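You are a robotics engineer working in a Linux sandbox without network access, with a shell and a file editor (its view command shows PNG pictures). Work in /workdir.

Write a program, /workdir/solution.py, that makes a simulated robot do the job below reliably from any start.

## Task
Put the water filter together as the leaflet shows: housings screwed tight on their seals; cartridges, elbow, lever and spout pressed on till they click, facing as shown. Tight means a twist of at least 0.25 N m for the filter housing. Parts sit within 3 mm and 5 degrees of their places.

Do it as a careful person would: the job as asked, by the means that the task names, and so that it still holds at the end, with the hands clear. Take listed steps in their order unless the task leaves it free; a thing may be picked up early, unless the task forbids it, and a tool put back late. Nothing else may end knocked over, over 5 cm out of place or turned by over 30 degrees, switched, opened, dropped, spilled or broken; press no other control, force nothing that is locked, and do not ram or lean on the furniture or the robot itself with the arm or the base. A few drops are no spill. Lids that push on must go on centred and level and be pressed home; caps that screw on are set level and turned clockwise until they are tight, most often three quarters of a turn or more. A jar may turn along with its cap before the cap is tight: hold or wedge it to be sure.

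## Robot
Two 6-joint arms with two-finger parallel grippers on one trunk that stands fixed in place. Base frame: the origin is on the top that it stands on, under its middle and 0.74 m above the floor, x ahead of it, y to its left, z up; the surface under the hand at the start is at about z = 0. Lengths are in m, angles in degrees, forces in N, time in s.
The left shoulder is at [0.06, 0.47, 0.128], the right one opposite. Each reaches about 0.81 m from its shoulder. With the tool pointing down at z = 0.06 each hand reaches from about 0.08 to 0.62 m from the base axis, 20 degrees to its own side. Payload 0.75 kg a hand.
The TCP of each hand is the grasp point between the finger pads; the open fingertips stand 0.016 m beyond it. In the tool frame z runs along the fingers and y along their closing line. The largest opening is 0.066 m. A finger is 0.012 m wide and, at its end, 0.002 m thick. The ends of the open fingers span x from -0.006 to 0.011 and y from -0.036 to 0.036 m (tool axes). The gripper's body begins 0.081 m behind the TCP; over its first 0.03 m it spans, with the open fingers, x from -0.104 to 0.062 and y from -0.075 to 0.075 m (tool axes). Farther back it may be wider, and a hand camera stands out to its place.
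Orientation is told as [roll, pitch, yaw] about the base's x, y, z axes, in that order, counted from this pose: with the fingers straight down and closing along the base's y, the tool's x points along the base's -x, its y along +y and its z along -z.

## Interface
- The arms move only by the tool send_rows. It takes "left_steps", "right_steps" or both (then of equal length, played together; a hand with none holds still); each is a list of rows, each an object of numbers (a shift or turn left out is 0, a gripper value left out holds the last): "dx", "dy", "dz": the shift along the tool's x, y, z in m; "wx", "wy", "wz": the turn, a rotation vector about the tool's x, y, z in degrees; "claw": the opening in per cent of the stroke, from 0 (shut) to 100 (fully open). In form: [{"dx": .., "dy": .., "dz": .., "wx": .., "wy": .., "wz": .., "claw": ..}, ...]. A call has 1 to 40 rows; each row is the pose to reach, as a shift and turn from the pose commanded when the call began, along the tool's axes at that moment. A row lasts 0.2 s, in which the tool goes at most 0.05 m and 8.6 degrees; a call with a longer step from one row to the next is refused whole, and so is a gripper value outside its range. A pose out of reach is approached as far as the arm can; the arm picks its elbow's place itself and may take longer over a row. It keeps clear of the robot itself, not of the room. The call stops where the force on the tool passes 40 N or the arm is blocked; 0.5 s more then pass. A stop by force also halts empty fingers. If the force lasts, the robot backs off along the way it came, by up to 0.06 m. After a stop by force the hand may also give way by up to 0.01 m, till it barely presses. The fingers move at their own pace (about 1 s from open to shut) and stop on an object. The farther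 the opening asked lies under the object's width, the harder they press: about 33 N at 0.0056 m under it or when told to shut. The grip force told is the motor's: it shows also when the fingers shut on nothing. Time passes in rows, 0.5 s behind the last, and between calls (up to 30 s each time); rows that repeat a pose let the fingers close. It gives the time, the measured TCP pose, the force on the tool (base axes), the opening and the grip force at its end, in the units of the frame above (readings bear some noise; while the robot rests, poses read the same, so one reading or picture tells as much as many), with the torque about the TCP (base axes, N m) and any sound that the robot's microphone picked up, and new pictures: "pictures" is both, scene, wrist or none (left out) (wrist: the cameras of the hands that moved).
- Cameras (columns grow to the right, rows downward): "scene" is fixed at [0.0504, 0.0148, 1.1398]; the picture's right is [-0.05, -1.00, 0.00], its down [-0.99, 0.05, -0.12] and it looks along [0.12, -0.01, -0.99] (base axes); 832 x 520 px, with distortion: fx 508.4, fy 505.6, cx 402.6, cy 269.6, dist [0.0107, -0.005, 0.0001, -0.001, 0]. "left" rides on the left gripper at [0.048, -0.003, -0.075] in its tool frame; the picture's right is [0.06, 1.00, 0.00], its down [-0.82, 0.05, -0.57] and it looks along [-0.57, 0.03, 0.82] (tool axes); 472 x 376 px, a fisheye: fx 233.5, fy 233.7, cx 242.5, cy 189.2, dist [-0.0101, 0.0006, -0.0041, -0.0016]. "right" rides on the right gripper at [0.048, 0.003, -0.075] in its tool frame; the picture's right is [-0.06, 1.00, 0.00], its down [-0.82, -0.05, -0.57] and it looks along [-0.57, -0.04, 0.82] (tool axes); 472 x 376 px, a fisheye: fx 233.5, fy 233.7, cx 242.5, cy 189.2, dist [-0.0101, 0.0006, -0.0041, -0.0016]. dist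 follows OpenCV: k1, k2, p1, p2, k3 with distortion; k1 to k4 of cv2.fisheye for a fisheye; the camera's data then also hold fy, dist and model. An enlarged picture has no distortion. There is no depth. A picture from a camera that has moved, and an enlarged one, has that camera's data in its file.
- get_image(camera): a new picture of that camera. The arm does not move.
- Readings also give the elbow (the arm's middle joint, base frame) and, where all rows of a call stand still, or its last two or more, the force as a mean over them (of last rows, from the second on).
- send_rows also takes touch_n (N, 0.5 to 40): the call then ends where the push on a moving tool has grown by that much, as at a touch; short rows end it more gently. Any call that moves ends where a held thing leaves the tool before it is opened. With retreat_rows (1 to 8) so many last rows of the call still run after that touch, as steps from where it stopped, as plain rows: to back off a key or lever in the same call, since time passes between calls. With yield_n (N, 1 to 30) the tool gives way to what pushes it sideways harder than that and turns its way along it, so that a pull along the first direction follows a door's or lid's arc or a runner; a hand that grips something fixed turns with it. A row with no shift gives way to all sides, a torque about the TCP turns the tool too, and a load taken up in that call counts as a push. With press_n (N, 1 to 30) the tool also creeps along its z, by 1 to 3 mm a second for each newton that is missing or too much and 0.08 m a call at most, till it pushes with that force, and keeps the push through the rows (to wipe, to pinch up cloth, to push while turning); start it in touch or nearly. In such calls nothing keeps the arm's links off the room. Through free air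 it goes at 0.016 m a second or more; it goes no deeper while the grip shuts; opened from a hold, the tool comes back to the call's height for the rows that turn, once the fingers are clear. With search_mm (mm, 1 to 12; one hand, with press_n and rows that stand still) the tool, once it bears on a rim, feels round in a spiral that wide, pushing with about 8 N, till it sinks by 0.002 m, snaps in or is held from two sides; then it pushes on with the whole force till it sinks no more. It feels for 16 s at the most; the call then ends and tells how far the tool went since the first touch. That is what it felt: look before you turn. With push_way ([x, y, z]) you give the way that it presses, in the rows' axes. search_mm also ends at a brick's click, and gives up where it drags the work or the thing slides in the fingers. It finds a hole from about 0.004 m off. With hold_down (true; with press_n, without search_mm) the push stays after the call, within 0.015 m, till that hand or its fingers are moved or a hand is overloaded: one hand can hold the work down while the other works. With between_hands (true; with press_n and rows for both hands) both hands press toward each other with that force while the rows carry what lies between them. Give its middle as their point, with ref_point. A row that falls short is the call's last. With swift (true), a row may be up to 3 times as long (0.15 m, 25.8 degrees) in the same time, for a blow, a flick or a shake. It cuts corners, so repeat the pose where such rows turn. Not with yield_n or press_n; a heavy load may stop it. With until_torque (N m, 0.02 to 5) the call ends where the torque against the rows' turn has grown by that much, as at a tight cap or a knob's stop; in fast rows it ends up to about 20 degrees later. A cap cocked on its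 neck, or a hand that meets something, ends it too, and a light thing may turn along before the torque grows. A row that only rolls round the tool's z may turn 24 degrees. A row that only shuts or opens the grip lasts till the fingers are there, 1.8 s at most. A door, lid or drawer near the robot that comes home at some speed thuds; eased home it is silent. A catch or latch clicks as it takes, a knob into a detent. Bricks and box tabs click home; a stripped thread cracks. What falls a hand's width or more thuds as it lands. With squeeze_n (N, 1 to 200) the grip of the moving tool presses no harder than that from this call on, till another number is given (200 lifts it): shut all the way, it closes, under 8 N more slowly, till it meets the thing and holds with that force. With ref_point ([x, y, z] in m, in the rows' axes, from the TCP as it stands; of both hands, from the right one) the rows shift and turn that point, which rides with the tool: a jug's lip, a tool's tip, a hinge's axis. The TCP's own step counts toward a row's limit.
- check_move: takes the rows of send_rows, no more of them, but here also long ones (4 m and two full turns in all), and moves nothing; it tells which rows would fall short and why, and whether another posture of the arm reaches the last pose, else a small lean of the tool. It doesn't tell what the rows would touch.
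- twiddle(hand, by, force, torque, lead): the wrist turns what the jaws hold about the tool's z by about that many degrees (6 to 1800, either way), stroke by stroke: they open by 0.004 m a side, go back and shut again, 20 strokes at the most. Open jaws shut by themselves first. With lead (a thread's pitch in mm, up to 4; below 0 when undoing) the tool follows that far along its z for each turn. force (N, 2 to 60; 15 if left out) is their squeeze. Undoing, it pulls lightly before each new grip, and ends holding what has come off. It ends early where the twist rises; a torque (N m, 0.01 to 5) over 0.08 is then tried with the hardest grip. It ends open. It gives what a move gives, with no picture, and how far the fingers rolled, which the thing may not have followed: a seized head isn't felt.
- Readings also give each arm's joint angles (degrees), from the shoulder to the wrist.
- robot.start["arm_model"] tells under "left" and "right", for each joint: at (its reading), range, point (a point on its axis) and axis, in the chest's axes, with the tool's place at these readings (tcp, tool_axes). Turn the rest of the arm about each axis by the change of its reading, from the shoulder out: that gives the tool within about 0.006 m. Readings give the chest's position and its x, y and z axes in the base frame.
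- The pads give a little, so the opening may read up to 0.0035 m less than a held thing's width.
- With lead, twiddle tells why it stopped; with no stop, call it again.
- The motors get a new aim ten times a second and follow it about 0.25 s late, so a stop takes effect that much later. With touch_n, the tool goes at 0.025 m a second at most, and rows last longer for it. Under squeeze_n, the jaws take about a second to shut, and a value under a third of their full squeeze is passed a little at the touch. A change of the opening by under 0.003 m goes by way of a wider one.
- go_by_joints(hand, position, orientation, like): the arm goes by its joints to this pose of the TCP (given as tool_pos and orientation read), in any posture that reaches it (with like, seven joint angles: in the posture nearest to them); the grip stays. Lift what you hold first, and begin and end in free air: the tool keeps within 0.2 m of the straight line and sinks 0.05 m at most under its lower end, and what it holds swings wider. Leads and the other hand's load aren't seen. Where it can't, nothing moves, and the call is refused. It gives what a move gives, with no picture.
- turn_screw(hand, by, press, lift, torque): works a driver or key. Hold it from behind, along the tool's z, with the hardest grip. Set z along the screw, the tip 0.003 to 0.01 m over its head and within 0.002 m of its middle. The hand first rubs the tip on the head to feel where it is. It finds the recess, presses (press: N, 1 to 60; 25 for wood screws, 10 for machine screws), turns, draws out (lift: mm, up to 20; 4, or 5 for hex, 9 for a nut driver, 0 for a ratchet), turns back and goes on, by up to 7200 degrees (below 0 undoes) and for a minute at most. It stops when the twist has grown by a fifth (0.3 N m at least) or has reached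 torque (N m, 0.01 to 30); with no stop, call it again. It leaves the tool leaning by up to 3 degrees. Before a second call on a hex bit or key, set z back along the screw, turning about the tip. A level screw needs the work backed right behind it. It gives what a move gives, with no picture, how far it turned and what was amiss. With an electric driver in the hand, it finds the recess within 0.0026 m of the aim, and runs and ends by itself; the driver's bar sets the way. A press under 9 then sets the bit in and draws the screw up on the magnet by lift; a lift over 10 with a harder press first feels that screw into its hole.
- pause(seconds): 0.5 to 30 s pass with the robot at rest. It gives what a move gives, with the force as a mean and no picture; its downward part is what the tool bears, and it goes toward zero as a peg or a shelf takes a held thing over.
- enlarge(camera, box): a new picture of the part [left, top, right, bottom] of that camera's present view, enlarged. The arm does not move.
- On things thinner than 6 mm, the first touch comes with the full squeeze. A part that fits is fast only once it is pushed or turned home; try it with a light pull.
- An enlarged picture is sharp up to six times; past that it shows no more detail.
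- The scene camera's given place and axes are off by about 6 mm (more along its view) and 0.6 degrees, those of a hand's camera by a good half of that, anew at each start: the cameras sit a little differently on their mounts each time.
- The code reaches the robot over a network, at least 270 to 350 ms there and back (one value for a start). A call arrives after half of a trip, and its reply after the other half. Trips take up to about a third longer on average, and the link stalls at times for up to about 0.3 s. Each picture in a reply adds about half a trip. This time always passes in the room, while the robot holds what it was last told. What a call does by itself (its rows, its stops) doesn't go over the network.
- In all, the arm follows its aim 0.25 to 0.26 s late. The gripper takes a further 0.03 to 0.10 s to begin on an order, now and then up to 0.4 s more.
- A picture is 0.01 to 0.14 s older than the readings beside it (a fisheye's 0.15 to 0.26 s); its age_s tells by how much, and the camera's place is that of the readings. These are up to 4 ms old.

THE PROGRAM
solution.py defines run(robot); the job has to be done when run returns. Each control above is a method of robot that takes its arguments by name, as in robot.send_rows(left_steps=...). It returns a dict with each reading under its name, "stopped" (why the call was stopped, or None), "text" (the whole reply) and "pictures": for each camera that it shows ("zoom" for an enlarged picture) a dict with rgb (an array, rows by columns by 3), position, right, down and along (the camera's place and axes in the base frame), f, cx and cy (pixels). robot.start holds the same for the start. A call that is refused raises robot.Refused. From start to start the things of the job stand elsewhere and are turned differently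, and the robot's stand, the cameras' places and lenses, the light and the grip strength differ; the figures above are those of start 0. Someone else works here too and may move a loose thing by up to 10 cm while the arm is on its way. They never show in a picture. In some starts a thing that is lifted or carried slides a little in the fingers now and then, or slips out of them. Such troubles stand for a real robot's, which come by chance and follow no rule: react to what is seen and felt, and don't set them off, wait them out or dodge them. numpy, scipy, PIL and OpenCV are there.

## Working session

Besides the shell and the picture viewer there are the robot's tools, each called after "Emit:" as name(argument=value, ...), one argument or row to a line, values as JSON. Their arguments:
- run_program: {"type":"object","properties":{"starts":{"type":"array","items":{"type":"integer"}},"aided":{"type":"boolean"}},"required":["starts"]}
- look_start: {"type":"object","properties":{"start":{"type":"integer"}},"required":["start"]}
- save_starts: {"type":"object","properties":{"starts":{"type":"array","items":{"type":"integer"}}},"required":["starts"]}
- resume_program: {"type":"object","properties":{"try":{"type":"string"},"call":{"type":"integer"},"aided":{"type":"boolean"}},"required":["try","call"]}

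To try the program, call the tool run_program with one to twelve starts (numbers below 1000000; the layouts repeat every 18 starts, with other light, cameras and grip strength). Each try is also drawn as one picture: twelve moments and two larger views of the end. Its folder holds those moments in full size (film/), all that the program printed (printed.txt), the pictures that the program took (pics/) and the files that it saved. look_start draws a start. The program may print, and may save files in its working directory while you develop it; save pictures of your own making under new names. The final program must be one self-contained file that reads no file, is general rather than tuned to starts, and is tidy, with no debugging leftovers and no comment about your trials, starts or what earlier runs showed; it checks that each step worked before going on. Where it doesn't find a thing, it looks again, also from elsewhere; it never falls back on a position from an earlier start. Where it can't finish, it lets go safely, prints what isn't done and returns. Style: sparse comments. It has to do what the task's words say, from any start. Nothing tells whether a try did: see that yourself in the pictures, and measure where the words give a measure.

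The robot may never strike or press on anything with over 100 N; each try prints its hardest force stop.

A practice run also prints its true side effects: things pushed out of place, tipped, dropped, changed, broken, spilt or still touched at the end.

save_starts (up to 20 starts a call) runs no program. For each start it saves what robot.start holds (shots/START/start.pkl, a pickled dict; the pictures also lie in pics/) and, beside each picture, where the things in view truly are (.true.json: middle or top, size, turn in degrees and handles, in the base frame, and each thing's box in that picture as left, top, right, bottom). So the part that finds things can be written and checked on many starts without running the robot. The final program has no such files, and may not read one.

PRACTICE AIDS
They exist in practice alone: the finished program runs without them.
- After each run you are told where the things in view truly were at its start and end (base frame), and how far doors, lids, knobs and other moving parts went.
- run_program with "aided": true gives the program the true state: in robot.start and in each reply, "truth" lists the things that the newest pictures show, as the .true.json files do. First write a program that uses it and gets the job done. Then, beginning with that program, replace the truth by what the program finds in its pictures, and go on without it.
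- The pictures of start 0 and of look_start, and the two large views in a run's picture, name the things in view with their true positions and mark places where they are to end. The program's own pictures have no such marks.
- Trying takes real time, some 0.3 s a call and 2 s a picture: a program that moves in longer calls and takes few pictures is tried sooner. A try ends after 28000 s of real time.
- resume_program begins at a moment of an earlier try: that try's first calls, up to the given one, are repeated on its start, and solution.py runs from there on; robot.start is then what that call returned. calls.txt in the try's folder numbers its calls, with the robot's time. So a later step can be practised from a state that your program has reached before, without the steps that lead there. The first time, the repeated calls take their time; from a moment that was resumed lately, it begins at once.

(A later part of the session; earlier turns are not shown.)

```bash
cd /workdir; cat src/find.py
```

```text
# ---- Finding things

WANTED = {'base': 1, 'leaflet': 1, 'tray': 2, 'housing': 2, 'carbon': 1, 'seal': 2, 'lever': 1, 'sediment': 1, 'spout': 1, 'elbow': 1}
YAWS = {'tray': (0, 90), 'leaflet': (-110, -70)}
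LEAST = {kind: 0.55 for kind in WANTED} | {'base': 0.72, 'tray': 0.45, 'spout': 0.48}
SPOUT_AXIS = np.array([*np.outer(range(15, 130, 8), Z), *(rx(np.arange(0, 181, 15)) @ Y * 30 + [0, -30, 130])]) / 1000
HOLDER, CRADLES = pose(rx(2), (0, 0.096, 0.0055)), [(x, -0.075, 0.015) for x in (-0.055, 0.055)]


@lru_cache(None)
def template(kind, direction):
    """Some points, tangents and colours of a model's outline, seen from a direction."""
    model = MODELS[kind]
    p, along, _, inner, outer = silhouette(model, pose(), model.middle + 0.45 * unit(np.array(direction)), 500)
    some = np.flatnonzero(~akin(inner, outer))
    some = some[(np.arange(70) * 0.618 % 1 * len(some)).astype(int)] if len(some) else some
    return p[some], along[some], inner[some]


def widened(image, pixels):
    return cv2.dilate(image, np.ones((2 * int(pixels + 0.5) + 1,) * 2, np.uint8))


def covered(view, scene):
    """The pixels that the solids of a scene take up."""
    mask = np.zeros(view.rgb.shape[:2], np.uint8)
    for model, T in scene:
        for s in model.solids:
            p = apply(T, np.linspace(s.a, s.b, 9).reshape(-1, 3))
            p = p[angle_between(p - view.T[:3, 3], view.T[:3, 2]) < 75]
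            if len(p):
                cv2.fillConvexPoly(mask, cv2.convexHull(np.int32(view.project(p))), 1)
    return mask > 0


def edge_maps(view):
    """The strength of a view's edges in eight directions, without those of the robot."""
    tone = np.stack(tones(cv2.GaussianBlur(view.image, (0, 0), 0.8)), -1) * np.float32([0.4, 0.55, 0.55])
    gx, gy = cv2.Sobel(tone, -1, 1, 0), cv2.Sobel(tone, -1, 0, 1)
    xx, yy, xy = (gx * gx).sum(-1), (gy * gy).sum(-1), (gx * gy).sum(-1)
    robot = widened(np.float32(covered(view, view.blockers)), 3)
    strength = (xx + yy) / (xx + yy + 0.12 ** 2) * (1 - 0.7 * robot)
    return np.float32([strength * np.maximum(0, ((yy - xx) * np.cos(a) - 2 * xy * np.sin(a)) / (xx + yy + 1e-9)) ** 2
                       for a in np.arange(8) * np.pi / 4])


def matches(view, maps, kind, rest, region, solid):
    """Scores and poses of the best matches of a thing's outline, all over a region of the table and all round."""
    model, eye, size = MODELS[kind], view.T[:3, 3], np.array(view.rgb.shape[1::-1])
    rest = pose(p=apply(rest, model.middle) * [-1, -1, 0]) @ rest
    middle, extent = apply(rest, model.middle), np.linalg.norm(apply(rest, model.corners)[:, :2], axis=1).max()
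    slack = 0.0015 + 0.05 * extent
    grid = np.mgrid[region[0][0]:region[1][0]:1.2 * slack, region[0][1]:region[1][1]:1.2 * slack, 0:1].reshape(3, -1).T
    grid = grid[view.shows(view.project(grid + middle), 0)]
    if not len(grid):
        return []
    scale = view.f / np.median(np.linalg.norm(grid + middle - eye, axis=1))
    colours = sorted({s.colour for s in model.solids} - {None, 'white top'})
    tints = np.array([widened(np.float32(0.1 + 0.9 * looks(c, view.image)), slack * scale) for c in colours])
    near = np.array([(widened(m, slack * scale) + widened(m, 0.4 * slack * scale)) / 2 for m in maps])
    promise = widened(near.max(0) * tints.max(0), np.median(model.half) * scale)
    grid = grid[promise[tuple(view.project(grid + middle).astype(int).T[::-1])] > 0.5]
    if kind in GRASPS:
        grid = grid[distances(grid + 0.005 * Z, [(ROBOT_STAND, pose())], np.ones(len(grid))) > 0]
        to = grid + middle - eye
        grid = grid[cast([*solid, *view.blockers], eye, unit(to))[0] > np.linalg.norm(to, axis=1)]
    yaws = [0] if kind in ROUND and rest[2, 2] > 0.9 else np.arange(*YAWS.get(kind, (0, 360)), np.degrees(2 * slack / extent))
    cells, found = np.floor(grid / 0.1) @ [100, 1, 0], []
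    for cell in np.unique(cells):
        spots = grid[cells == cell]
        centre = spots.mean(0)
        for yaw in yaws:
            T = pose(rz(yaw), centre) @ rest
            p, along, inner = template(kind, tuple(np.round(5 * unit(apply(inv(T), eye) - model.middle))))
            p, left = apply(T, p), spots
            uv, J = view.project(p), view.slopes(p)
            way = np.round(heading(np.einsum('nij,nj->in', J, along @ T[:3, :3].T)) / 22.5).astype(int) % 8
            tint = np.searchsorted(colours, inner)
            for n, keep in ((10, 80), (len(p), 1)) if len(p) else ():
                at = uv[:n] + ((left - centre) @ J[:n].reshape(-1, 3).T).reshape(len(left), n, 2) + 0.5
                u, v = np.clip(at, 0, size - 1).astype(int).transpose(2, 0, 1)
                score = np.where(view.shows(at, 0), near[way[:n], v, u] * tints[tint[:n], v, u], 0.3).mean(1)
                left = left[np.argsort(-score)[:keep]]
            found += [(score.max(), pose(p=left[0] - centre) @ T, eye)] if len(p) else []
    return found


def sparkle(views, T, others):
    """How much of the spout at T glitters where its chrome mirrors the room above, 0 to 1."""
    p, found = apply(T, SPOUT_AXIS), [np.full(1, 0.75)]
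    along = unit(np.gradient(p, axis=0))
    for view in views:
        eye = view.T[:3, 3]
        ray = unit(p - eye)
        seen = view.shows(view.project(p)) & (cast([*others, *view.blockers], eye, ray)[0] > np.linalg.norm(p - eye, axis=1))
        across = unit(np.cross(along, ray))[:, None] * np.linspace(-0.003, 0.003, 7)[:, None]
        y = tones(cv2.remap(view.image, np.float32(view.project(p[:, None] + across)), None, cv2.INTER_LINEAR))[0]
        upward = 2 * np.sum(ray * along, 1) * along[:, 2] - ray[:, 2] > 0.2
        found.append((ramp(y.std(1), 0.05, 0.15) * ramp(y.max(1), 4.5, 4.9))[seen & upward])
    return np.concatenate(found).mean()


class Survey:
    """Finds things in a set of views, whose own errors are scatter."""

    def __init__(self, world, views, scatter, region=None):
        self.world, self.views, self.scatter = world, views, scatter
        self.region = ((-0.02, -0.7), world.walls) if region is None else region
        self.edges = [edge_maps(view) for view in views]
        self.explained = []

    def judge(self, thing, starts=1):
        """Fits a thing in the views that show it best; tells how well it matches, or None if none shows it."""
        if thing.kind == 'base':
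            self.world.calibration.put_base(thing.T)
        others = self.world.scenery(thing) + [(ROBOT_STAND, pose())]
        shown = [(len(contour(view, thing.model, thing.T, others)[0]), k) for k, view in enumerate(self.views)
                 if view.shows(view.project(thing.corners)).mean() > 0.4]
        views = [self.views[k] for count, k in sorted(shown)[:-4:-1] if count > 25]
        fits = [thing.refine(view, others, self.scatter, starts) for view in views]
        counts = np.array([fit.count for fit in fits], float)
        if counts.sum() > 20:
            quality = np.average([fit.score * (fit.surprise < 30) for fit in fits], weights=counts ** 2)
            return quality + 0.4 * (sparkle(views, thing.T, others) - 0.75) if thing.kind == 'spout' else quality

    def guesses(self, kind, rests, wide):
        for thing in set(self.world.things) - set(self.explained):
            self.explained.append(thing)
            for view, maps in zip(self.views, self.edges):
                outline = np.zeros(maps.shape[1:], np.float32)
                outline[tuple(np.int32(contour(view, thing.model, thing.T)[1] + 0.5).T[::-1])] = 1
                maps *= 1 - 0.7 * widened(outline, 3)
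        solid = [(ROBOT_STAND, pose())] + [(t.model, t.T) for t in self.world.things if t.kind not in ('tray', 'rails')]
        return [match for view, maps in zip(self.views, self.edges) if view.fisheye == wide
                for rest in rests for match in matches(view, maps, kind, rest, self.region, solid)]

    def lay(self, thing, eye):
        """Slides a part along the line of sight till it rests on the table, a tray or the base; tells if it is propped up."""
        below = [(t.model, t.T) for t in self.world.things if t.kind in ('tray', 'rails', 'base')]
        propped, squat = False, np.ptp(thing.corners[:, 2]) < 0.07
        for most in (0, 0.25, 0.25, 0.1):
            p, above = skin_balls(thing.model, thing.T)[:, :3], thing.middle * [1, 1, 0] + 10 * Z
            ground = np.maximum(10 - cast(below, above, unit(p - above))[0], 0)
            propped |= np.ptp(ground[p[:, 2] < p[:, 2].min() + 0.01]) > 0.002 and thing.kind != 'seal'
            lift, most = np.c_[np.ones(len(p)), np.cross(p - p.mean(0), Z)[:, :2]], most * propped * squat
            rise, *tip = linprog([1, 0, 0], -lift, p[:, 2] - ground, bounds=[(None, None), (-most, most), (-most, most)]).x
            thing.T = nudged(thing.T, np.r_[(eye - thing.middle) / (eye - thing.middle)[2] * rise, tip, 0], p.mean(0))
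        return propped

    def rank(self, kind, guesses, tries=6, near=False):
        """Fits the best few of the guesses that differ; the things come back in the order of their quality."""
        tried = []
        for score, T, eye in sorted(guesses, key=lambda guess: -guess[0]):
            thing, corners = Thing(kind, T), apply(T, MODELS[kind].corners)
            extent = np.linalg.norm((corners - thing.middle)[:, :2], axis=1).max()
            slack = 0.0015 + 0.05 * extent
            if any(np.linalg.norm(other.middle - thing.middle) < 0.9 * extent for other in self.world.all(kind)) or \
                    any(np.abs(old - corners).max() < 4 * slack for old, _ in tried):
                continue
            thing.unsure = kind in GRASPS and (self.lay(thing, eye) or near)
            lift, tilt = (0.003, 12) if thing.unsure else (0.002, 1.5) if kind in GRASPS else (0.0003, 0.05)
            thing.doubt = spread([slack, slack, lift], [tilt, tilt, np.degrees(slack / extent)])
            refuted = sum(k == kind and np.linalg.norm(p - thing.middle) < 0.015 for k, p in self.world.refuted)
            thing.quality = (self.judge(thing, 4 if near or kind == 'spout' else 1) or 0) + (0 if near else 0.3 * (score - 0.8) - 0.15 * refuted)
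            thing.match = score  #dev
            tried.append((corners, thing))
            if len(tried) == tries:
                break
        things = sorted((thing for _, thing in tried), key=lambda thing: -thing.quality)
        note('  rank', kind, ['%.2f/%.2f' % (t.match, t.quality) for t in things[:5]], things and (bool(things[0].unsure), truth_of(things[0])))  #dev
        return things

    def review(self):
        """Doubts or forgets the things that do not show where they were."""
        world = self.world
        for thing in [thing for thing in world.things if thing.kind in WANTED and thing.seat is None]:
            if thing.kind != 'base' and all(arm.held is not thing for arm in world.arms.values()):
                before, thing.doubt = thing.T, spread([0.004, 0.004, 0.0002], [0.05, 0.05, 3])
                quality = self.judge(thing)
                note('  review', thing.kind, quality and round(quality, 2))  #dev
                if quality is not None and quality < LEAST[thing.kind] - 0.05:
                    thing.T, thing.unsure = before, True
                    if thing.kind not in GRASPS:
                        world.things.remove(thing)

    def find(self, kind):
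        """Adds the missing things of a kind, trying the likelier ways for them to lie first."""
        world, guesses = self.world, []
        holders = [tray.T @ pose(rz(a)) @ HOLDER for tray in world.all('tray') for a in range(0, 360, 90)]
        stages = [(RESTS[kind], False), (POSES[kind][len(RESTS[kind]):], False)] * (kind in GRASPS) + [(RESTS[kind], True)]
        convincing = LEAST[kind] + (0 if kind == 'tray' or kind == 'spout' and not world.begun else 0.22)
        while len(world.all(kind)) < WANTED[kind]:
            things = self.rank(kind, [(0.8, T, T[:3, 3] + Z) for T in holders], 8) if kind == 'spout' else self.rank(kind, guesses)
            while stages and not (things and things[0].quality > convincing):
                more = self.guesses(kind, *stages.pop(0))
                things, guesses = sorted(things + self.rank(kind, more), key=lambda thing: -thing.quality), guesses + more
            if not things or things[0].quality < LEAST[kind]:
                return
            things[0].unsure |= things[0].quality < 0.8 or world.begun or things[0].T[2, 2] < 0.9
            world.things.append(things[0])
            if kind == 'base':
                world.calibration.put_base(things[0].T)
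            elif kind == 'seal' and not world.all('rails'):
                self.find_rails(things[0])

    def find_rails(self, seal):
        """The seals come on rails, which lie along one side of a tray."""
        for T in (tray.T @ pose(rz(a)) for tray in self.world.all('tray') for a in range(0, 360, 90)):
            if np.linalg.norm(apply(T, CRADLES) - seal.middle, axis=1).min() < 0.02:
                self.world.things.append(Thing('rails', T))
                self.lay(seal, seal.middle + Z)
                seal.doubt = spread([0.004, 0.004, 0.001], 1.5)
                return self.judge(seal)


def find_walls(world, views):
    """The walls stand behind the table and at its left, where its wood ends."""
    grid = np.mgrid[0.1:0.9:0.005, -0.6:0.9:0.005, 0:1][..., 0].transpose(1, 2, 0)
    wood = np.zeros(grid.shape[:2], bool)
    for view in views:
        uv = view.project(grid)
        wood |= view.shows(uv) & (looks('wood', cv2.remap(view.image, np.float32(uv), None, cv2.INTER_LINEAR)) > 0.7)
    wood = cv2.morphologyEx(np.uint8(wood), cv2.MORPH_OPEN, np.ones((7, 7), np.uint8))
    world.walls = tuple(grid[..., k][wood.sum(1 - k, keepdims=True) * wood > 25].max(initial=world.walls[k]) for k in (0, 1))
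    world.enclose(CLUTTER)


def take_post(world, points, *how):
    """Takes the nearest free hand that can see some points to where it does, and tells which; None if there is none."""
    for arm in sorted(world.arms.values(), key=lambda arm: np.linalg.norm(SHOULDER[arm.side] - points.mean(0))):
        if not arm.held:
            world.park(world.other(arm))
            q = world.vantage(arm, points, *how)
            if q is not None:
                arm.travel(q)
                return arm


def photograph(world, points, *how):
    """A wide and an enlarged view of some points, if a hand can see them."""
    arm = take_post(world, points, *how)
    wide = arm and world.look(arm.side)
    return [wide, world.zoom(wide, points)] if arm else []


def near_look(thing, views):
    """Where to look at a part from, so as to see it from near by and from another side than in some views."""
    middle, radius = thing.middle, thing.model.radius

    def dislike(q, eyes):
        return 6 * np.linalg.norm(eyes - middle, axis=1) + \
            sum(3 * ramp(angle_between(eyes - middle, view.T[:3, 3] - middle), 60, 10) for view in views)

    points = middle + (radius + 0.01) * np.vstack([X, Y, -X, -Y, Z, 0 * Z]) * [1, 1, 0.8]
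    return points, (0.12 + 2 * radius, 0.42), (15, 55), [thing], dislike


def inspect(world, thing):
    """Makes sure of a part, and of how it lies, by near looks from three sides; forgets it if it is not there."""
    views, middle = [], thing.middle
    for _ in range(3):
        views += photograph(world, *near_look(thing, views))[1:]
    keep_views(world, views, 'near', thing)  #dev
    world.things.remove(thing)
    survey = Survey(world, views, spread(0.002, 0.5), (middle[:2] - 0.03, middle[:2] + 0.03))
    found = survey.rank(thing.kind, [(1, thing.T, middle + Z)], near=True) + \
        survey.rank(thing.kind, survey.guesses(thing.kind, POSES[thing.kind], False), near=True)
    best = max(found, key=lambda thing: thing.quality, default=None)
    for view in views: best and snap('inspect', view, world, best)  #dev
    if best and best.quality > LEAST[thing.kind] + 0.07:
        thing.T, thing.unsure = best.T, False
        world.things.append(thing)
    else:
        world.refuted.append((thing.kind, middle))
    note('  inspect', thing.kind, thing in world.things, truth_of(thing))  #dev
    return thing in world.things


def inspect_base(world, base):
    """Makes sure of the base's place by near looks; forgets the base if it is not there."""
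    for _ in range(2):
        views = photograph(world, apply(world.calibration.base(), BASE_MARKS), (0.26, 0.4), (0, 40))
        fit = views and world.follow_base(views[:1])
        note('  inspect base', fit and (fit.good, round(fit.score, 2), round(fit.count), pg(fit.miss)))  #dev
        if fit and fit.good:
            base.unsure = False
            return True
    world.things.remove(base)
    return False


def best_match(world, thing, trials):
    """Fits a thing from one trial (views, pose, doubt, boldness) after another till it matches well; tells how well."""
    others, found = world.scenery(thing), []
    for views, thing.T, thing.doubt, bold in trials:
        fits = [thing.refine(view, others, spread(0.0005, 0.3), 3 + 2 * bold) for view in views]
        counts, scores = np.array([(fit.count * (fit.count > 20), fit.score * (fit.surprise < 30)) for fit in fits]).T
        found.append((counts @ (scores - 0.4) - 4 * bold, counts @ scores / max(counts.sum(), 1), thing.T))
        _, quality, thing.T = max(found, key=lambda entry: entry[0])
        if quality > 0.82:
            break
    note('  match', len(found), '%.2f' % quality, ['%.0f' % f[0] for f in found], ['%.2f/%d' % (f.score, f.count) for f in fits])  #dev
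    return quality


def find_in_hand(world, arm, views, slip):
    """Finds the held part in some views, allowing for more and more of a slide in the fingers."""
    thing, trials, expected = arm.held, [], arm.T @ arm.grip
    lever = expected[:3, :3] @ (thing.model.middle - arm.pinch)
    for order, bold, sunk in ((1, 1, 0), (-1, 1, 0), (1, 2, 8), (-1, 2, 8), (1, 3, 18), (-1, 3, -10), (-1, 3, 18)):
        shift, turn = bold * slip, bold * 1200 * slip
        doubt = spread([shift, 0.001, shift], [turn / 3, turn, turn / 2], arm.T[:3, :3], lever) + \
            spread(0, [0, 0, 6 * (bold - 1)], expected[:3, :3], lever)
        trials.append((views[::order], raised(expected, -sunk / 1000), doubt, bold))
    if best_match(world, thing, trials) < LEAST[thing.kind]:
        raise Trouble('the %s cannot be made out in the hand' % thing.kind)
    note('  measure', pg(gap(thing.T, expected, expected[:3, 3])), truth_of(thing))  #dev
    arm.grip = inv(arm.T) @ thing.T


def find_seated(world, thing, views, expected):
    """Finds a part on the base in some views, allowing for more and more of a turn; tells whether it is there."""
    trials = []
    for turn in (0,) if thing.kind in ROUND else (0, -10, 10, -20, 20, -35, 35):
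        T = expected @ pose(rz(turn))
        doubt = spread([0.0008, 0.0008, 0.003], [3, 3, 4] if thing.kind == 'seal' else [1, 1, 4], arm=T[:3, :3] @ thing.model.middle)
        trials += [(views[::order], T, doubt, 1 + (turn != 0)) for order in (1, -1)[:len(views)]]
    return best_match(world, thing, trials) > LEAST[thing.kind] - 0.05


class Sweep:
    """Looks over the table, at the places that have been seen least first."""

    def __init__(self, world, spots):
        self.world, self.views = world, []
        self.grid = np.mgrid[0.015:0.7:0.03, -0.555:0.7:0.03, 0.01:1][..., 0].transpose(1, 2, 0)
        self.need = 1 + sum(6 * (np.linalg.norm(self.grid[..., :2] - spot[:2], axis=2) < 0.16) for spot in spots) + 0 * self.grid[..., 0]

    def unseen(self):
        world, p = self.world, self.grid.reshape(-1, 3)
        solid = [(ROBOT_STAND, pose())] + [(t.model, t.T) for t in world.things if t.kind not in ('tray', 'rails')]
        left = np.all(p[:, :2] < np.subtract(world.walls, 0.02), 1) * (distances(p, solid, np.full(len(p), 0.01)) > 0.005) * 1.0
        for view in self.views[1::2]:
            to = p - view.T[:3, 3]
            clear = cast([*solid, *view.blockers], view.T[:3, 3], unit(to))[0] > np.linalg.norm(to, axis=1)
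            left[clear & view.shows(view.project(p), 0.05 * view.f)] *= 0.05
        return self.need * left.reshape(self.need.shape)

    def look(self, count, enough):
        """Up to count more looks, as long as enough is left unseen."""
        before = len(self.views)
        for _ in range(count):
            unseen = self.unseen()
            worth = cv2.GaussianBlur(unseen, (11, 11), 4, borderType=cv2.BORDER_CONSTANT)
            if worth.max() < enough:
                break
            window = np.linalg.norm(self.grid - self.grid.reshape(-1, 3)[worth.argmax()], axis=2) < 0.2
            window &= unseen > 0.3 * unseen[window].max()
            points = self.grid[window]
            self.views += photograph(self.world, np.vstack([points + 0.04 * way for way in (X, Y, -X, -Y)]), (0.4, 0.52), (0, 35))
            self.need[window] *= 0.5
            if self.world.all('base'):
                find_walls(self.world, self.views[-2:])
            note('  sweep', np.round(points.mean(0)[:2], 2), len(points), round(worth.max(), 3), len(self.views), np.round(self.world.walls, 2))  #dev
        return self.views[before:]


def find_base(world):
    """Finds the base with an arm whose errors are not known yet."""
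    sweep = Sweep(world, [0.3 * X])
    for _ in range(15):
        views = sweep.look(1, 0)
        Survey(world, views, spread(0.02, 3)).find('base')
        if world.all('base'):
            if world.sight_base(views[:1]).good:
                world.all('base')[0].unsure = False
                return
            world.things.remove(*world.all('base'))
    raise Trouble('the base is nowhere to be seen')


def take_stock(world, spots=()):
    """Looks at some spots, then over the whole table, till all things are where they are thought to be."""
    world.enclose(CLUTTER)
    sweep, checks = Sweep(world, spots), {kind: inspect for kind in GRASPS} | {'base': inspect_base}
    if spots and not all([inspect_base(world, base) for base in world.all('base')]):
        sweep = Sweep(world, [world.calibration.base()[:3, 3]])
    for count, enough in ((3, 0.8) if spots else (11, 0.07), (3, 0), (5, 0), (8, 0), (8, 0)):
        views = sweep.look(count, enough)
        keep_views(world, views)  #dev
        survey = Survey(world, views, spread(0.004, 0.7))
        survey.review()
        for kind in WANTED:
            for _ in range(3):
                survey.find(kind)
                if kind not in checks or all([checks[kind](world, thing) for thing in world.all(kind) if thing.unsure]):
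                    break
        if all(len(world.all(kind)) == count for kind, count in WANTED.items()):
            break
    for arm in world.arms.values():
        world.park(arm)
    world.enclose(0)
    if not world.all('base'):
        raise Trouble('the base is nowhere to be seen')
```

```bash
cd /workdir; cat src/world.py src/plan.py src/grasp.py src/parts.py
```

```text
# ---- The world as the robot knows it

PARKED = {'left': np.radians([-12, -42, 100, 0, 75, 0]), 'right': np.radians([12, -42, 100, 0, 75, 0])}
CLUTTER = 0.175
HAND_CAMERA = np.array([0.048, 0, -0.075])


class Thing:
    """Something on the table. A part on the filter's base has a seat: its pose in the base's frame."""

    def __init__(self, kind, T):
        self.kind, self.model, self.T, self.seat = kind, MODELS[kind], T, None
        self.doubt, self.unsure = spread(0.003, 3), False

    @property
    def middle(self):
        return apply(self.T, self.model.middle)

    @property
    def corners(self):
        return apply(self.T, self.model.corners)

    def refine(self, view, others, scatter, starts=5):
        """Fits the thing in a view, whose own error is scatter, and takes over a good fit."""
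        S, rng = self.doubt + scatter, np.random.default_rng(0)
        fit = Fit([view], self.model, self.T, S, others)
        for _ in range(starts - 1):
            if fit.score < 0.85 and fit.count:
                start = nudged(self.T, 1.3 * np.linalg.cholesky(S) @ rng.normal(size=6), self.middle)
                fit = max(fit, Fit([view], self.model, self.T, S, others, start), key=lambda f: f.score - f.surprise / 200)
        fit.good = fit.score > 0.45 and fit.count > 20 and fit.surprise < 30
        if fit.good:
            K = self.doubt @ np.linalg.inv(S)
            self.T, self.doubt = nudged(self.T, K @ fit.miss, self.middle), self.doubt - K @ (S - fit.doubt) @ K.T
        if self.kind == 'spout':
            self.T = raised(self.T, max(0, -self.corners[:, 2].min()))
        return fit


class World:
    def __init__(self, robot):
        self.robot, self.calibration = robot, Calibration()
        self.readings = {side: Reading(side, robot.start) for side in SHOULDER}
        self.arms = {side: Arm(self, side) for side in SHOULDER}
        self.things, self.gains, self.sounds, self.rng = [], {}, [], np.random.default_rng(0)
        self.spoilt = {(side, kind): np.zeros(len(GRASPS[kind].G)) for side in SHOULDER for kind in GRASPS}
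        self.spot, self.walls, self.refuted, self.begun = 0.3 * X, (0.6, 0.58), [], False
        self.enclose(CLUTTER)

    def enclose(self, clutter):
        """Builds table and walls; things that are not yet found may stand up to the height clutter."""
        back, left = 1000 * np.array(self.walls)
        self.room = Model(block([-600, -1200, -300], [1200, 1200, 0]), block([60, -1200, -300], [1200, 1200, 1000 * clutter]),
                          block([back, -1200, 0], [1300, 1200, 1200]), block([-600, left, 0], [1200, 1300, 1200]))

    def call(self, name, **arguments):
        try:
            reply = getattr(self.robot, name)(**arguments)
        except self.robot.Refused as refusal:
            raise Trouble('a call was refused: %s' % refusal)
        for side in SHOULDER:
            if side + '_tool_pos' in reply:
                self.readings[side] = Reading(side, reply)
        self.sounds += re.findall('snap|click|pop|crack|thud', str(reply.get('heard', '')))
        return reply

    def other(self, arm):
        return next(other for other in self.arms.values() if other is not arm)

    def all(self, kind):
        return [thing for thing in self.things if thing.kind == kind]

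    def scenery(self, *without):
        base = self.calibration.base()
        for thing in self.things:
            if thing.kind == 'base' or thing.seat is not None:
                thing.T = base if thing.seat is None else base @ thing.seat
        for arm in self.arms.values():
            if arm.held:
                arm.held.T = arm.T @ arm.grip
        return [(thing.model, thing.T) for thing in self.things if thing not in without]

    def fixed(self, *without):
        return [(self.room, pose()), (ROBOT_STAND, pose()), *self.scenery(*without)]

    def obstacles(self, arm, *without):
        return self.fixed(arm.held, *without) + self.other(arm).body()

    def parked(self, arm):
        return np.abs(arm.q - PARKED[arm.side]).max() < 0.15

    def park(self, arm):
        if not self.parked(arm):
            arm.travel(PARKED[arm.side])

    def view(self, picture, side, scale=1.0):
        view = View(picture, self.gains[side], self.readings[side], scale)
        view.T = self.calibration.camera(view)
        view.blockers = [piece for arm in self.arms.values() for piece in arm.body()]
        return view

    def look(self, side):
        picture, = self.call('get_image', camera=side)['pictures'].values()
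        self.gains[side] = balance(picture['rgb'], self.gains.get(side))
        return self.view(picture, side)

    def zoom(self, view, points, margin=12):
        """An enlarged picture of some points, no finer than the models are."""
        uv, size = view.project(points), np.array(view.rgb.shape[1::-1])
        lo, hi = np.clip(uv.min(0) - margin, 0, size - 40), np.clip(uv.max(0) + margin, 40, size)
        short = np.maximum(0, size / 6 - (hi - lo)) / 2
        box = np.r_[np.maximum(lo - short, 0), np.minimum(hi + short, size)].astype(int).tolist()
        picture = self.call('enlarge', camera=view.side, box=box)['pictures']['zoom']
        pixel = np.linalg.norm(np.mean(points, 0) - view.T[:3, 3]) / picture['f']
        return self.view(picture, view.side, min(1.0, pixel / 0.0002))

    def vantage(self, arm, points, distance, lean, without=(), dislike=None):
        """A posture from which a hand's camera sees most of the points, with room around the arm; None if there is none."""
        count, uniform = 2000, self.rng.uniform
        R = rz(uniform(0, 360, count)) @ ry(uniform(*lean, count)) @ DOWN @ rz(uniform(0, 360, count)) @ ry(16)
        eyes = np.mean(points, 0) - uniform(*distance, (count, 1)) * (R @ ry(-16) @ Z)
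        tools = pose(R, eyes - R @ HAND_CAMERA)
        q = postures(arm.side, tools)[0]
        cost = strain(q) + 9 * (q[:, 4] < 0.25) + 0.25 * np.linalg.norm((q - arm.q) * [1, 1, 1, 0.7, 0.7, 0.5], axis=1)
        cost += dislike(q, eyes) if dislike else 0
        order = np.argsort(np.nan_to_num(cost, nan=np.inf))[:600]
        order = order[cost[order] < 9]
        if len(order):
            order = order[clearance(arm.side, q[order], arm.balls(), self.obstacles(arm), 0.04) > 0.035][:60]
        scene = self.scenery(*without) + self.other(arm).body() + [(ROBOT_STAND, pose())]
        for k in order:
            depth = cast([*scene, (arm.body()[0][0], tools[k])], eyes[k], unit(points - eyes[k]))[0]
            cost[k] += 4 * np.mean(depth < np.linalg.norm(points - eyes[k], axis=1) - 0.004)
        return q[order[np.argmin(cost[order])]] if len(order) else None

    def go_to_see(self, arm, *what, **how):
        q = self.vantage(arm, *what, **how)
        if q is None:
            raise Trouble('the %s hand has no place to look from' % arm.side)
        arm.travel(q)

    def sight_base(self, views):
        base, = self.all('base')
        return self.calibration.learn(views, self.calibration.base, base.model, spread(0.0005, 0.2), self.scenery(base))

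    def follow_base(self, views):
        """Sights the base, allowing for more and more of a shift as long as it is in view but does not match."""
        for shift, turn in ((0.001, 0.3), (0.005, 2), (0.012, 5)):
            self.calibration.loosen_base(shift, turn)
            fit = self.sight_base(views)
            if fit.good or fit.count < 80:
                break
        return fit

    def sight_fingers(self, view):
        blockers, view.blockers = view.blockers, []
        fit = self.calibration.learn([view], lambda x: self.calibration.tool(view.reading, x),
                                     hand_model(round(view.reading.width, 4)), spread(0.0007, 0.2))
        view.blockers = blockers
        return fit

    def calibrate(self, arm):
        """Learns an arm's errors from steep, near looks at the base from different sides."""
        been = []

        def dislike(q, eyes):
            folded = np.linalg.norm(chain(arm.side, q)[4][:, :2, 3] - SHOULDER[arm.side][:2], axis=1) < 0.2
            return 9 * folded + sum(2 * ramp(np.linalg.norm(q - old, axis=1), 2, 0) for old in been)

        for _ in range(8):
            self.go_to_see(arm, apply(self.calibration.base(), BASE_MARKS), (0.26, 0.36), (0, 40), dislike=dislike)
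            view = self.look(arm.side)
            fit = self.sight_base([view])
            if fit.good:
                been.append(arm.q)
                fingers = len(been) in (1, 3) and self.sight_fingers(view)
                note('cal', arm.side, round(fit.score, 2), fit.count, fingers and fingers.good, dg(self.calibration.zeros(arm.side)))  #dev
            if len(been) == 4:
                return
        raise Trouble('the %s hand\'s camera does not find the base' % arm.side)


# ---- Planning

class Stop:
    """A pose where a part may be taken or left, with the cost and the postures of each grasp there."""

    def __init__(self, world, thing, T, rise=0.04, penalty=0.0, wary=True):
        self.T, self.penalty, self.cost, self.q, grasps = T, penalty, {}, {}, GRASPS[thing.kind]
        for side in SHOULDER:
            self.cost[side], self.q[side] = grasp_costs(side, T, grasps, rise, world.fixed(thing))
            self.cost[side] += (grasps.cost / 2 + wary * world.spoilt[side, thing.kind])[:, None]

    def keep_to(self, arm):
        """Leaves only the grasp that an arm has now."""
        for side in SHOULDER:
            self.cost[side][:], self.q[side][:] = np.inf, arm.q
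        self.cost[arm.side][arm.row] = 0


class Move:
    """The best way for one hand to take a part from one stop to another."""

    def __init__(self, thing, start, end):
        self.thing, self.end, self.cost = thing, end, np.inf
        for side in SHOULDER:
            q0, q1 = start.q[side][:, :, None], end.q[side][:, None]
            cost = start.cost[side][:, :, None] + end.cost[side][:, None]
            cost = np.where(np.isfinite(cost), cost + 0.1 * np.linalg.norm((q0 - q1)[..., 0, :], axis=-1), np.inf)
            k, i, j = np.unravel_index(np.argmin(cost), cost.shape)
            if cost[k, i, j] + end.penalty < self.cost:
                self.cost, self.side, self.row = cost[k, i, j] + end.penalty, side, k
                self.pick, self.place = start.q[side][k, i], end.q[side][k, j]


def free_spots(world, thing, count):
    """Poses in which a part can rest on the open table."""
    scene, found = [(ROBOT_STAND, pose()), *world.scenery(thing)], []
    for _ in range(40 * count):
        rests = RESTS[thing.kind]
        T = pose(rz(world.rng.uniform(0, 360)), world.rng.uniform([0.1, -0.38, 0], [0.52, 0.38, 0])) @ rests[world.rng.integers(len(rests))]
        balls = skin_balls(thing.model, T)[:, :3]
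        if distances(balls, scene, np.full(len(balls), 0.03)).min() > 0.022:
            found.append(T)
        if len(found) == count:
            break
    return found


def first_move(world, thing, goals):
    """The first move on the cheapest way to one of the goals, by way of the table if need be."""
    stops = [Stop(world, thing, thing.T), *goals]
    for arm in world.arms.values():
        if arm.held is thing:
            stops[0].keep_to(arm)
    best = min((Move(thing, stops[0], goal) for goal in goals), key=lambda move: move.cost)
    total = best.cost
    for bearable in (4, 8, np.inf, np.inf):
        if total < bearable:
            break
        stops += [Stop(world, thing, T, 0.04, 2 + 2 * (T[2, 2] < thing.T[2, 2] - 0.5), False) for T in free_spots(world, thing, 30)]
        each = np.array([np.concatenate([stop.cost[side].min(1) for side in SHOULDER]) for stop in stops])
        cost = (each[:, None] + each).min(2) + [stop.penalty + 0.3 for stop in stops]
        totals, before = dijkstra(np.where(np.isfinite(cost), cost, 0), indices=0, return_predecessors=True)
        n = 1 + np.argmin(totals[1:1 + len(goals)])
        total = totals[n]
        if np.isfinite(total):
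            while before[n]:
                n = before[n]
            best = Move(thing, stops[0], stops[n])
    return best if np.isfinite(total) else None


class Stroke:
    """The best grasp to turn a seated part with, and how far it goes toward an angle (degrees, about z)."""

    def __init__(self, world, thing, angle):
        self.thing, self.cost = thing, np.inf
        turns = np.linspace(0, angle, int(abs(angle) / 15.01) + 2)
        stops = [Stop(world, thing, thing.T @ pose(rz(a)), 0.004) for a in turns[:1 if thing.kind in ROUND else None]]
        for side in SHOULDER:
            if thing.kind in ROUND:
                cost, q = (np.array([np.roll(x[side], round(-a / 15), 1) for a in turns]) for x in (stops[0].cost, stops[0].q))
            else:
                cost, q = np.array([stop.cost[side] for stop in stops]), np.array([stop.q[side] for stop in stops])
            cost[1:][~(np.abs(np.diff(q[..., 0, :], axis=0)).max(-1) < 0.6)] = np.inf
            cost = np.maximum.accumulate(cost)[1:] + 1.5 * (len(turns) - 1) / np.arange(1, len(turns))[:, None, None]
            cost += 9 * (GRASPS[thing.kind].width > 0.05)[:, None]
            n, k, i = np.unravel_index(np.argmin(cost), cost.shape)
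            if cost[n, k, i] < self.cost:
                self.cost, self.side, self.row, self.angle, self.pick = cost[n, k, i], side, k, turns[n + 1], q[0, k, i]
        if np.isinf(self.cost):
            raise Trouble('no hand can turn the %s' % thing.kind)


# ---- Grasps

class Grasps:
    """Tool poses in a part's frame. Those in one row differ only by a turn that the part's shape hides.

    A set is: the pinched point, how far ahead of the TCP it lies, the width there (all in mm),
    the hand's azimuths and leans about that point, a cost, and the turn of their axes if they are not the part's."""

    def __init__(self, kind, *sets):
        self.kind, rows = kind, []
        for point, depth, width, azimuths, leans, cost, *turn in sets:
            for lean in leans:
                R = (turn or [np.eye(3)])[0] @ rz(np.array(azimuths)) @ ry(-lean) @ DOWN
                G = pose(R, np.array(point) / 1000) @ pose(p=(-0.0025, 0, -depth / 1000))
                rows += [(g, np.array(point) / 1000, width / 1000, cost) for g in ([G] if kind in ROUND else G[:, None])]
        self.G, self.point, self.width, self.cost = (np.array(column) for column in zip(*rows))
        self.opening = np.minimum(self.width + 0.022, STROKE)


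def both_ways(*leans):
    return sorted({*leans, *(-lean for lean in leans)})


ROUND = ('seal', 'sediment', 'carbon', 'housing')
AROUND, LEANS = range(0, 360, 15), (-90, -75, -60, -45, -30, -15, 0, 12, 24, 36, 48, 60, 75, 90)
EITHER_SIDE = (*both_ways(0, 20, 40, 140, 160), 180)
CARTRIDGE = ((0, 0, 82), 4, 38, AROUND, LEANS, 0), ((0, 0, 58), 0, 38, AROUND, both_ways(45, 60, 75, 90), 0.2)
GRASPS = {grasps.kind: grasps for grasps in (
    Grasps('seal', ((0, 0, 1.75), 11.5, 59, AROUND, (-32, -20, 0, 12, 24, 36), 0), ((0, 0, 1.75), 14.6, 59, AROUND, [0], 1),
           ((0, 0, 1.75), 15.6, 59, AROUND, [12], 1.5)),
    Grasps('elbow', ((-9, 0, 32), 12, 34, (90, 270), both_ways(0, 20, 30, 38, 45, 52, 60, 70, 80, 90, 105, 120), 0.1),
           ((-1, 0, 31), 9, 16, (0, 180), both_ways(0, 15, 30, 45), 0),
           ((-16, 0, 32), 12.5, 15, (0, 180), EITHER_SIDE, 2, rx(90)), ((0, 0, 21), 14, 42, (0, 180), EITHER_SIDE, 2.5, rx(90)),
           ((0, 0, 17), 13, 16, range(0, 360, 30), both_ways(75, 105), 3)),
    Grasps('lever', ((0, 0, 14), 8, 22, [a for a in AROUND if abs(a % 180 - 90) < 35], LEANS[3:-3], 0),
           ((0, -14.5, 15), 11.5, 51, (-10, 10, 170, 190), both_ways(0, 30, 45, 60, 90, 120, 135, 150), 1.5)),
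    Grasps('sediment', *CARTRIDGE),
    Grasps('carbon', *CARTRIDGE),
    Grasps('housing', ((0, 0, 139), 10.5, 39.4, AROUND, LEANS[2:-2], 1.5), ((0, 0, 102), 4, 56, AROUND, LEANS, 0)),
    Grasps('spout', ((0, 0, 112), 6, 10, AROUND, (0, 12, 24, 36), 0), ((0, 0, 112), 6, 10, AROUND, (-30, -15), 2),
           ((0, 0, 75), 6, 10, AROUND, (45, 60, 75, 90), 0.5), ((0, 0, 75), 6, 10, AROUND, (-45, -60, -75, -90), 1.5),
           ((0, 0, 75), 12, 10, EITHER_SIDE, both_ways(45, 60, 75, 90), 2)),
)}
STAND_OFF = 0.075


def grasp_costs(side, T, grasps, rise, scene):
    """For a part at T: each grasp's cost, and its postures (at the part, risen, half risen, backed off, half so)."""
    at = T @ grasps.G
    q = postures(side, np.stack([at, raised(at, rise), raised(at, rise / 2), backed(at, STAND_OFF), backed(at, STAND_OFF / 2)], -3))
    swing = np.abs(q - q[..., :1, :]).max((-1, -2))
    cost = strain(q).max(-1) + 2 * ramp(np.abs(q[..., 4]).min(-1), 0.5, 0) ** 2 + ramp(swing, 0.5, 1.2) ** 2
    cost += 0.5 * (angle_between(at[..., :3, 2], -Z) / 60) ** 2 + 0.15 * (at[..., 2, 0] < -0.1)
    cost = np.where((swing < 1.2) & (at[..., 2, 2] < 0.05) & (np.abs(at[..., 2, 1]) < 0.33), cost, np.inf)
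    cost, q = cost.min(0), np.where((cost[1] < cost[0])[..., None, None], q[1], q[0])
    for opening in set(grasps.opening):
        balls, part = hand_balls(opening), [(MODELS[grasps.kind], T)]
        tips = balls[:, 3] < 0.004
        for stops, spheres, things, wanted, least in (
                ([0], balls[~tips], scene, 0.015, 0), ([0], balls[tips], scene, 0.002, -0.002),
                ([1, 2, 3, 4], balls, scene, 0.015, 0), ([0, 4], balls, part, 0.002, 0)):
            left = np.isfinite(cost) & (grasps.opening == opening)[:, None]
            if left.any():
                free = clearance(side, q[left][:, stops], spheres, things, wanted).min(1)
                cost[left] += np.where(free > least, 1.5 * (1 - free / wanted) ** 2 + 4 * (free < 0), np.inf)
    return cost, q


def base_model():
    necks = [solid for x in (-50, 50) for solid in (turned([(24.7, 32), (24.7, 46), (23, 48)], 'white top', (x, 30, 0)),
                                                    turned([(4.7, 48), (4.7, 58), (3.7, 60)], 'blue', (x, 30, 0)))]
    top = [(sx * (104 + r * np.cos(a)), sy * (69 + r * np.sin(a)), z) for sx in (-1, 1) for sy in (-1, 1)
           for a in np.radians([0, 30, 60, 90]) for r, z in ((0.1, 32), (2, 31.65), (3.9, 30.6), (5.2, 29))]
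    return Model(Solid(top, 'white top'), block([-110, -75, 10.5], [110, 75, 31.9], 'white', 6), *necks,
                 turned([(9.6, 32), (9.6, 48)], 'blue', (-72, -47, 0)),
                 turned([(11, 32), (11, 48)], None, (0, -47, 0)),
                 turned([(10, 32), (10, 38)], None, (72, -47, 0)),
                 turned([(3.3, 38), (3.3, 48), (2.1, 50)], 'brass', (72, -47, 0)))


def cartridge_model(colour):
    return Model(turned([(19, 0), (19, 13.5)], colour), turned([(18.6, 13.5), (18.6, 94)], colour),
                 turned([(19, 94), (19, 98.7), (17.7, 100)], colour))


def spout_model():
    ring = rz(np.arange(0, 360, 30)) @ [5.05, 0, 0]
    bend = [(ring + [0, 30, 0]) @ rx(a).T + [0, -30, 130] for a in range(0, 181, 18)]
    return Model(turned([(5, 0), (6, 1.5), (6, 14)], 'chrome'), turned([(10.5, 14), (10.5, 42), (6.5, 50)], 'chrome'),
                 *swept([ring + [0, 0, 50], *bend, bend[-1] - [0, 0, 17]], 'chrome'))


def tray_model():
    rim = [np.array([[r, 0, z] for r in (12, 16) for z in (0, 10)]) @ rz(a + b).T + rz(a) @ [119, 119, 0]
           for a in range(0, 360, 90) for b in (0, 45, 90)]
    return Model(block([-128, -128, 0], [128, 128, 4], 'grey'), *swept(rim + rim[:1], 'grey'))


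@lru_cache(8)
def hand_model(width):
    solids = [block([-27, -77, -112], [27, 77, -81]), block([-28, -25, -230], [28, 25, -112]),
              block([-104, -25, -160], [-25, 25, -108])]
    for s in (-1, 1):
        tip = [(x, y, 16) for x in (-2, 8.4) for y in (0, 0.5)]
        middle = [(x, y, -30) for x in (-15.7, 18.2) for y in (3.2, 18.8)]
        root = [(x, y, z) for x, z in ((-24, -50), (-24, -81), (33, -45), (33, -81)) for y in (3.2, 28)]
        solids += [Solid((np.array(corners) + [0, 500 * width, 0]) * [1, s, 1], colour)
                   for corners, colour in ((tip + middle, 'black'), (middle + root, None))]
    return Model(*solids)


MODELS = {
    'base': base_model(),
    'seal': Model(*swept([np.array([[r, 0, z] for r in (25.55, 29.6) for z in (0, 3.5)]) @ rz(a).T
                          for a in range(0, 361, 15)], 'red')),
    'elbow': Model(turned([(3.1, 0), (4, 1.3), (4, 14)], 'ivory'), turned([(8, 14), (8, 38), (5, 42)], 'ivory'),
                   turned([(7.5, 0), (7.5, 22)], 'ivory', (0, 0, 32), ry(-90)),
                   turned([(6, 22), (6, 26)], 'blue', (0, 0, 32), ry(-90))),
    'lever': Model(turned([(11, 0), (11, 21), (9.5, 23)], 'glossy'), block([-3.7, -40, 8.6], [3.7, -5, 22], 'glossy', 1.2)),
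    'sediment': cartridge_model('ivory'),
    'carbon': cartridge_model('black'),
    'housing': Model(turned([(29, 0), (29, 16)], 'glossy'), turned([(28, 16), (28, 122)]),
                     turned([(28.9, 122), (28.9, 125.5), (25.5, 129)], 'blue'),
                     turned([(19.7, 129), (19.7, 142), (17.7, 144)], 'blue')),
    'spout': spout_model(),
    'tray': tray_model(),
    'rails': Model(*[block([x - 5, -112, 4], [x + 5, -38, 13], 'grey') for x in (-71, -39, 39, 71)],
                   turned([(10, 4), (10, 20)], 'grey', (0, 96, 0))),
    'leaflet': Model(Solid([(x, y, z + d) for x in (-210, 210) for y, z in ((-97.5, 0), (54, 262)) for d in (0, 2)], 'white'),
                     Solid([(x, y, z) for x in (-205, 205) for y, z in ((-90, 0), (56, 255), (97, 0))])),
}


def resting(kind, *turns):
    return [pose(R, -(MODELS[kind].corners @ R.T)[:, 2].min() * Z) for R in turns]


# The ways in which a part may be laid on the table, and all the ways in which a thing may be found.
RESTS = {kind: [pose()] for kind in MODELS} | {
    'elbow': resting('elbow', rx(90), rx(-90)),
    'lever': resting('lever', np.eye(3), rx(10) @ ry(90), rx(10) @ ry(-90)),
    'spout': resting('spout', ry(92) @ rz(-2), ry(-92) @ rz(2))}
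POSES = RESTS | {kind: RESTS[kind] + resting(kind, R) for kind, R in (
    ('lever', rx(180)), ('sediment', rx(90)), ('carbon', rx(90)), ('housing', rx(90)), ('spout', rx(2)))}
BASE_MARKS = np.array([(x, y, 0.033) for x in (-0.105, 0, 0.105) for y in (-0.07, 0, 0.07) if x or y])
FOREARM = Model(block([-28, -28, -40], [28, 28, 330]))
UPPER_ARM = Model(Solid([(x + a, y, z) for a, z in ((0, -40), (40, 330)) for x in (-35, 45) for y in (-50, 50)]))
ROBOT_STAND = Model(turned([(55, 0), (55, 25)]), turned([(25, 0), (25, 1100)]),
                    *[solid for y in (-470, 470) for solid in (turned([(125, 0), (125, 22)], None, (60, y, 0)),
                                                               turned([(70, 0), (70, 160)], None, (60, y, 0)))])
```

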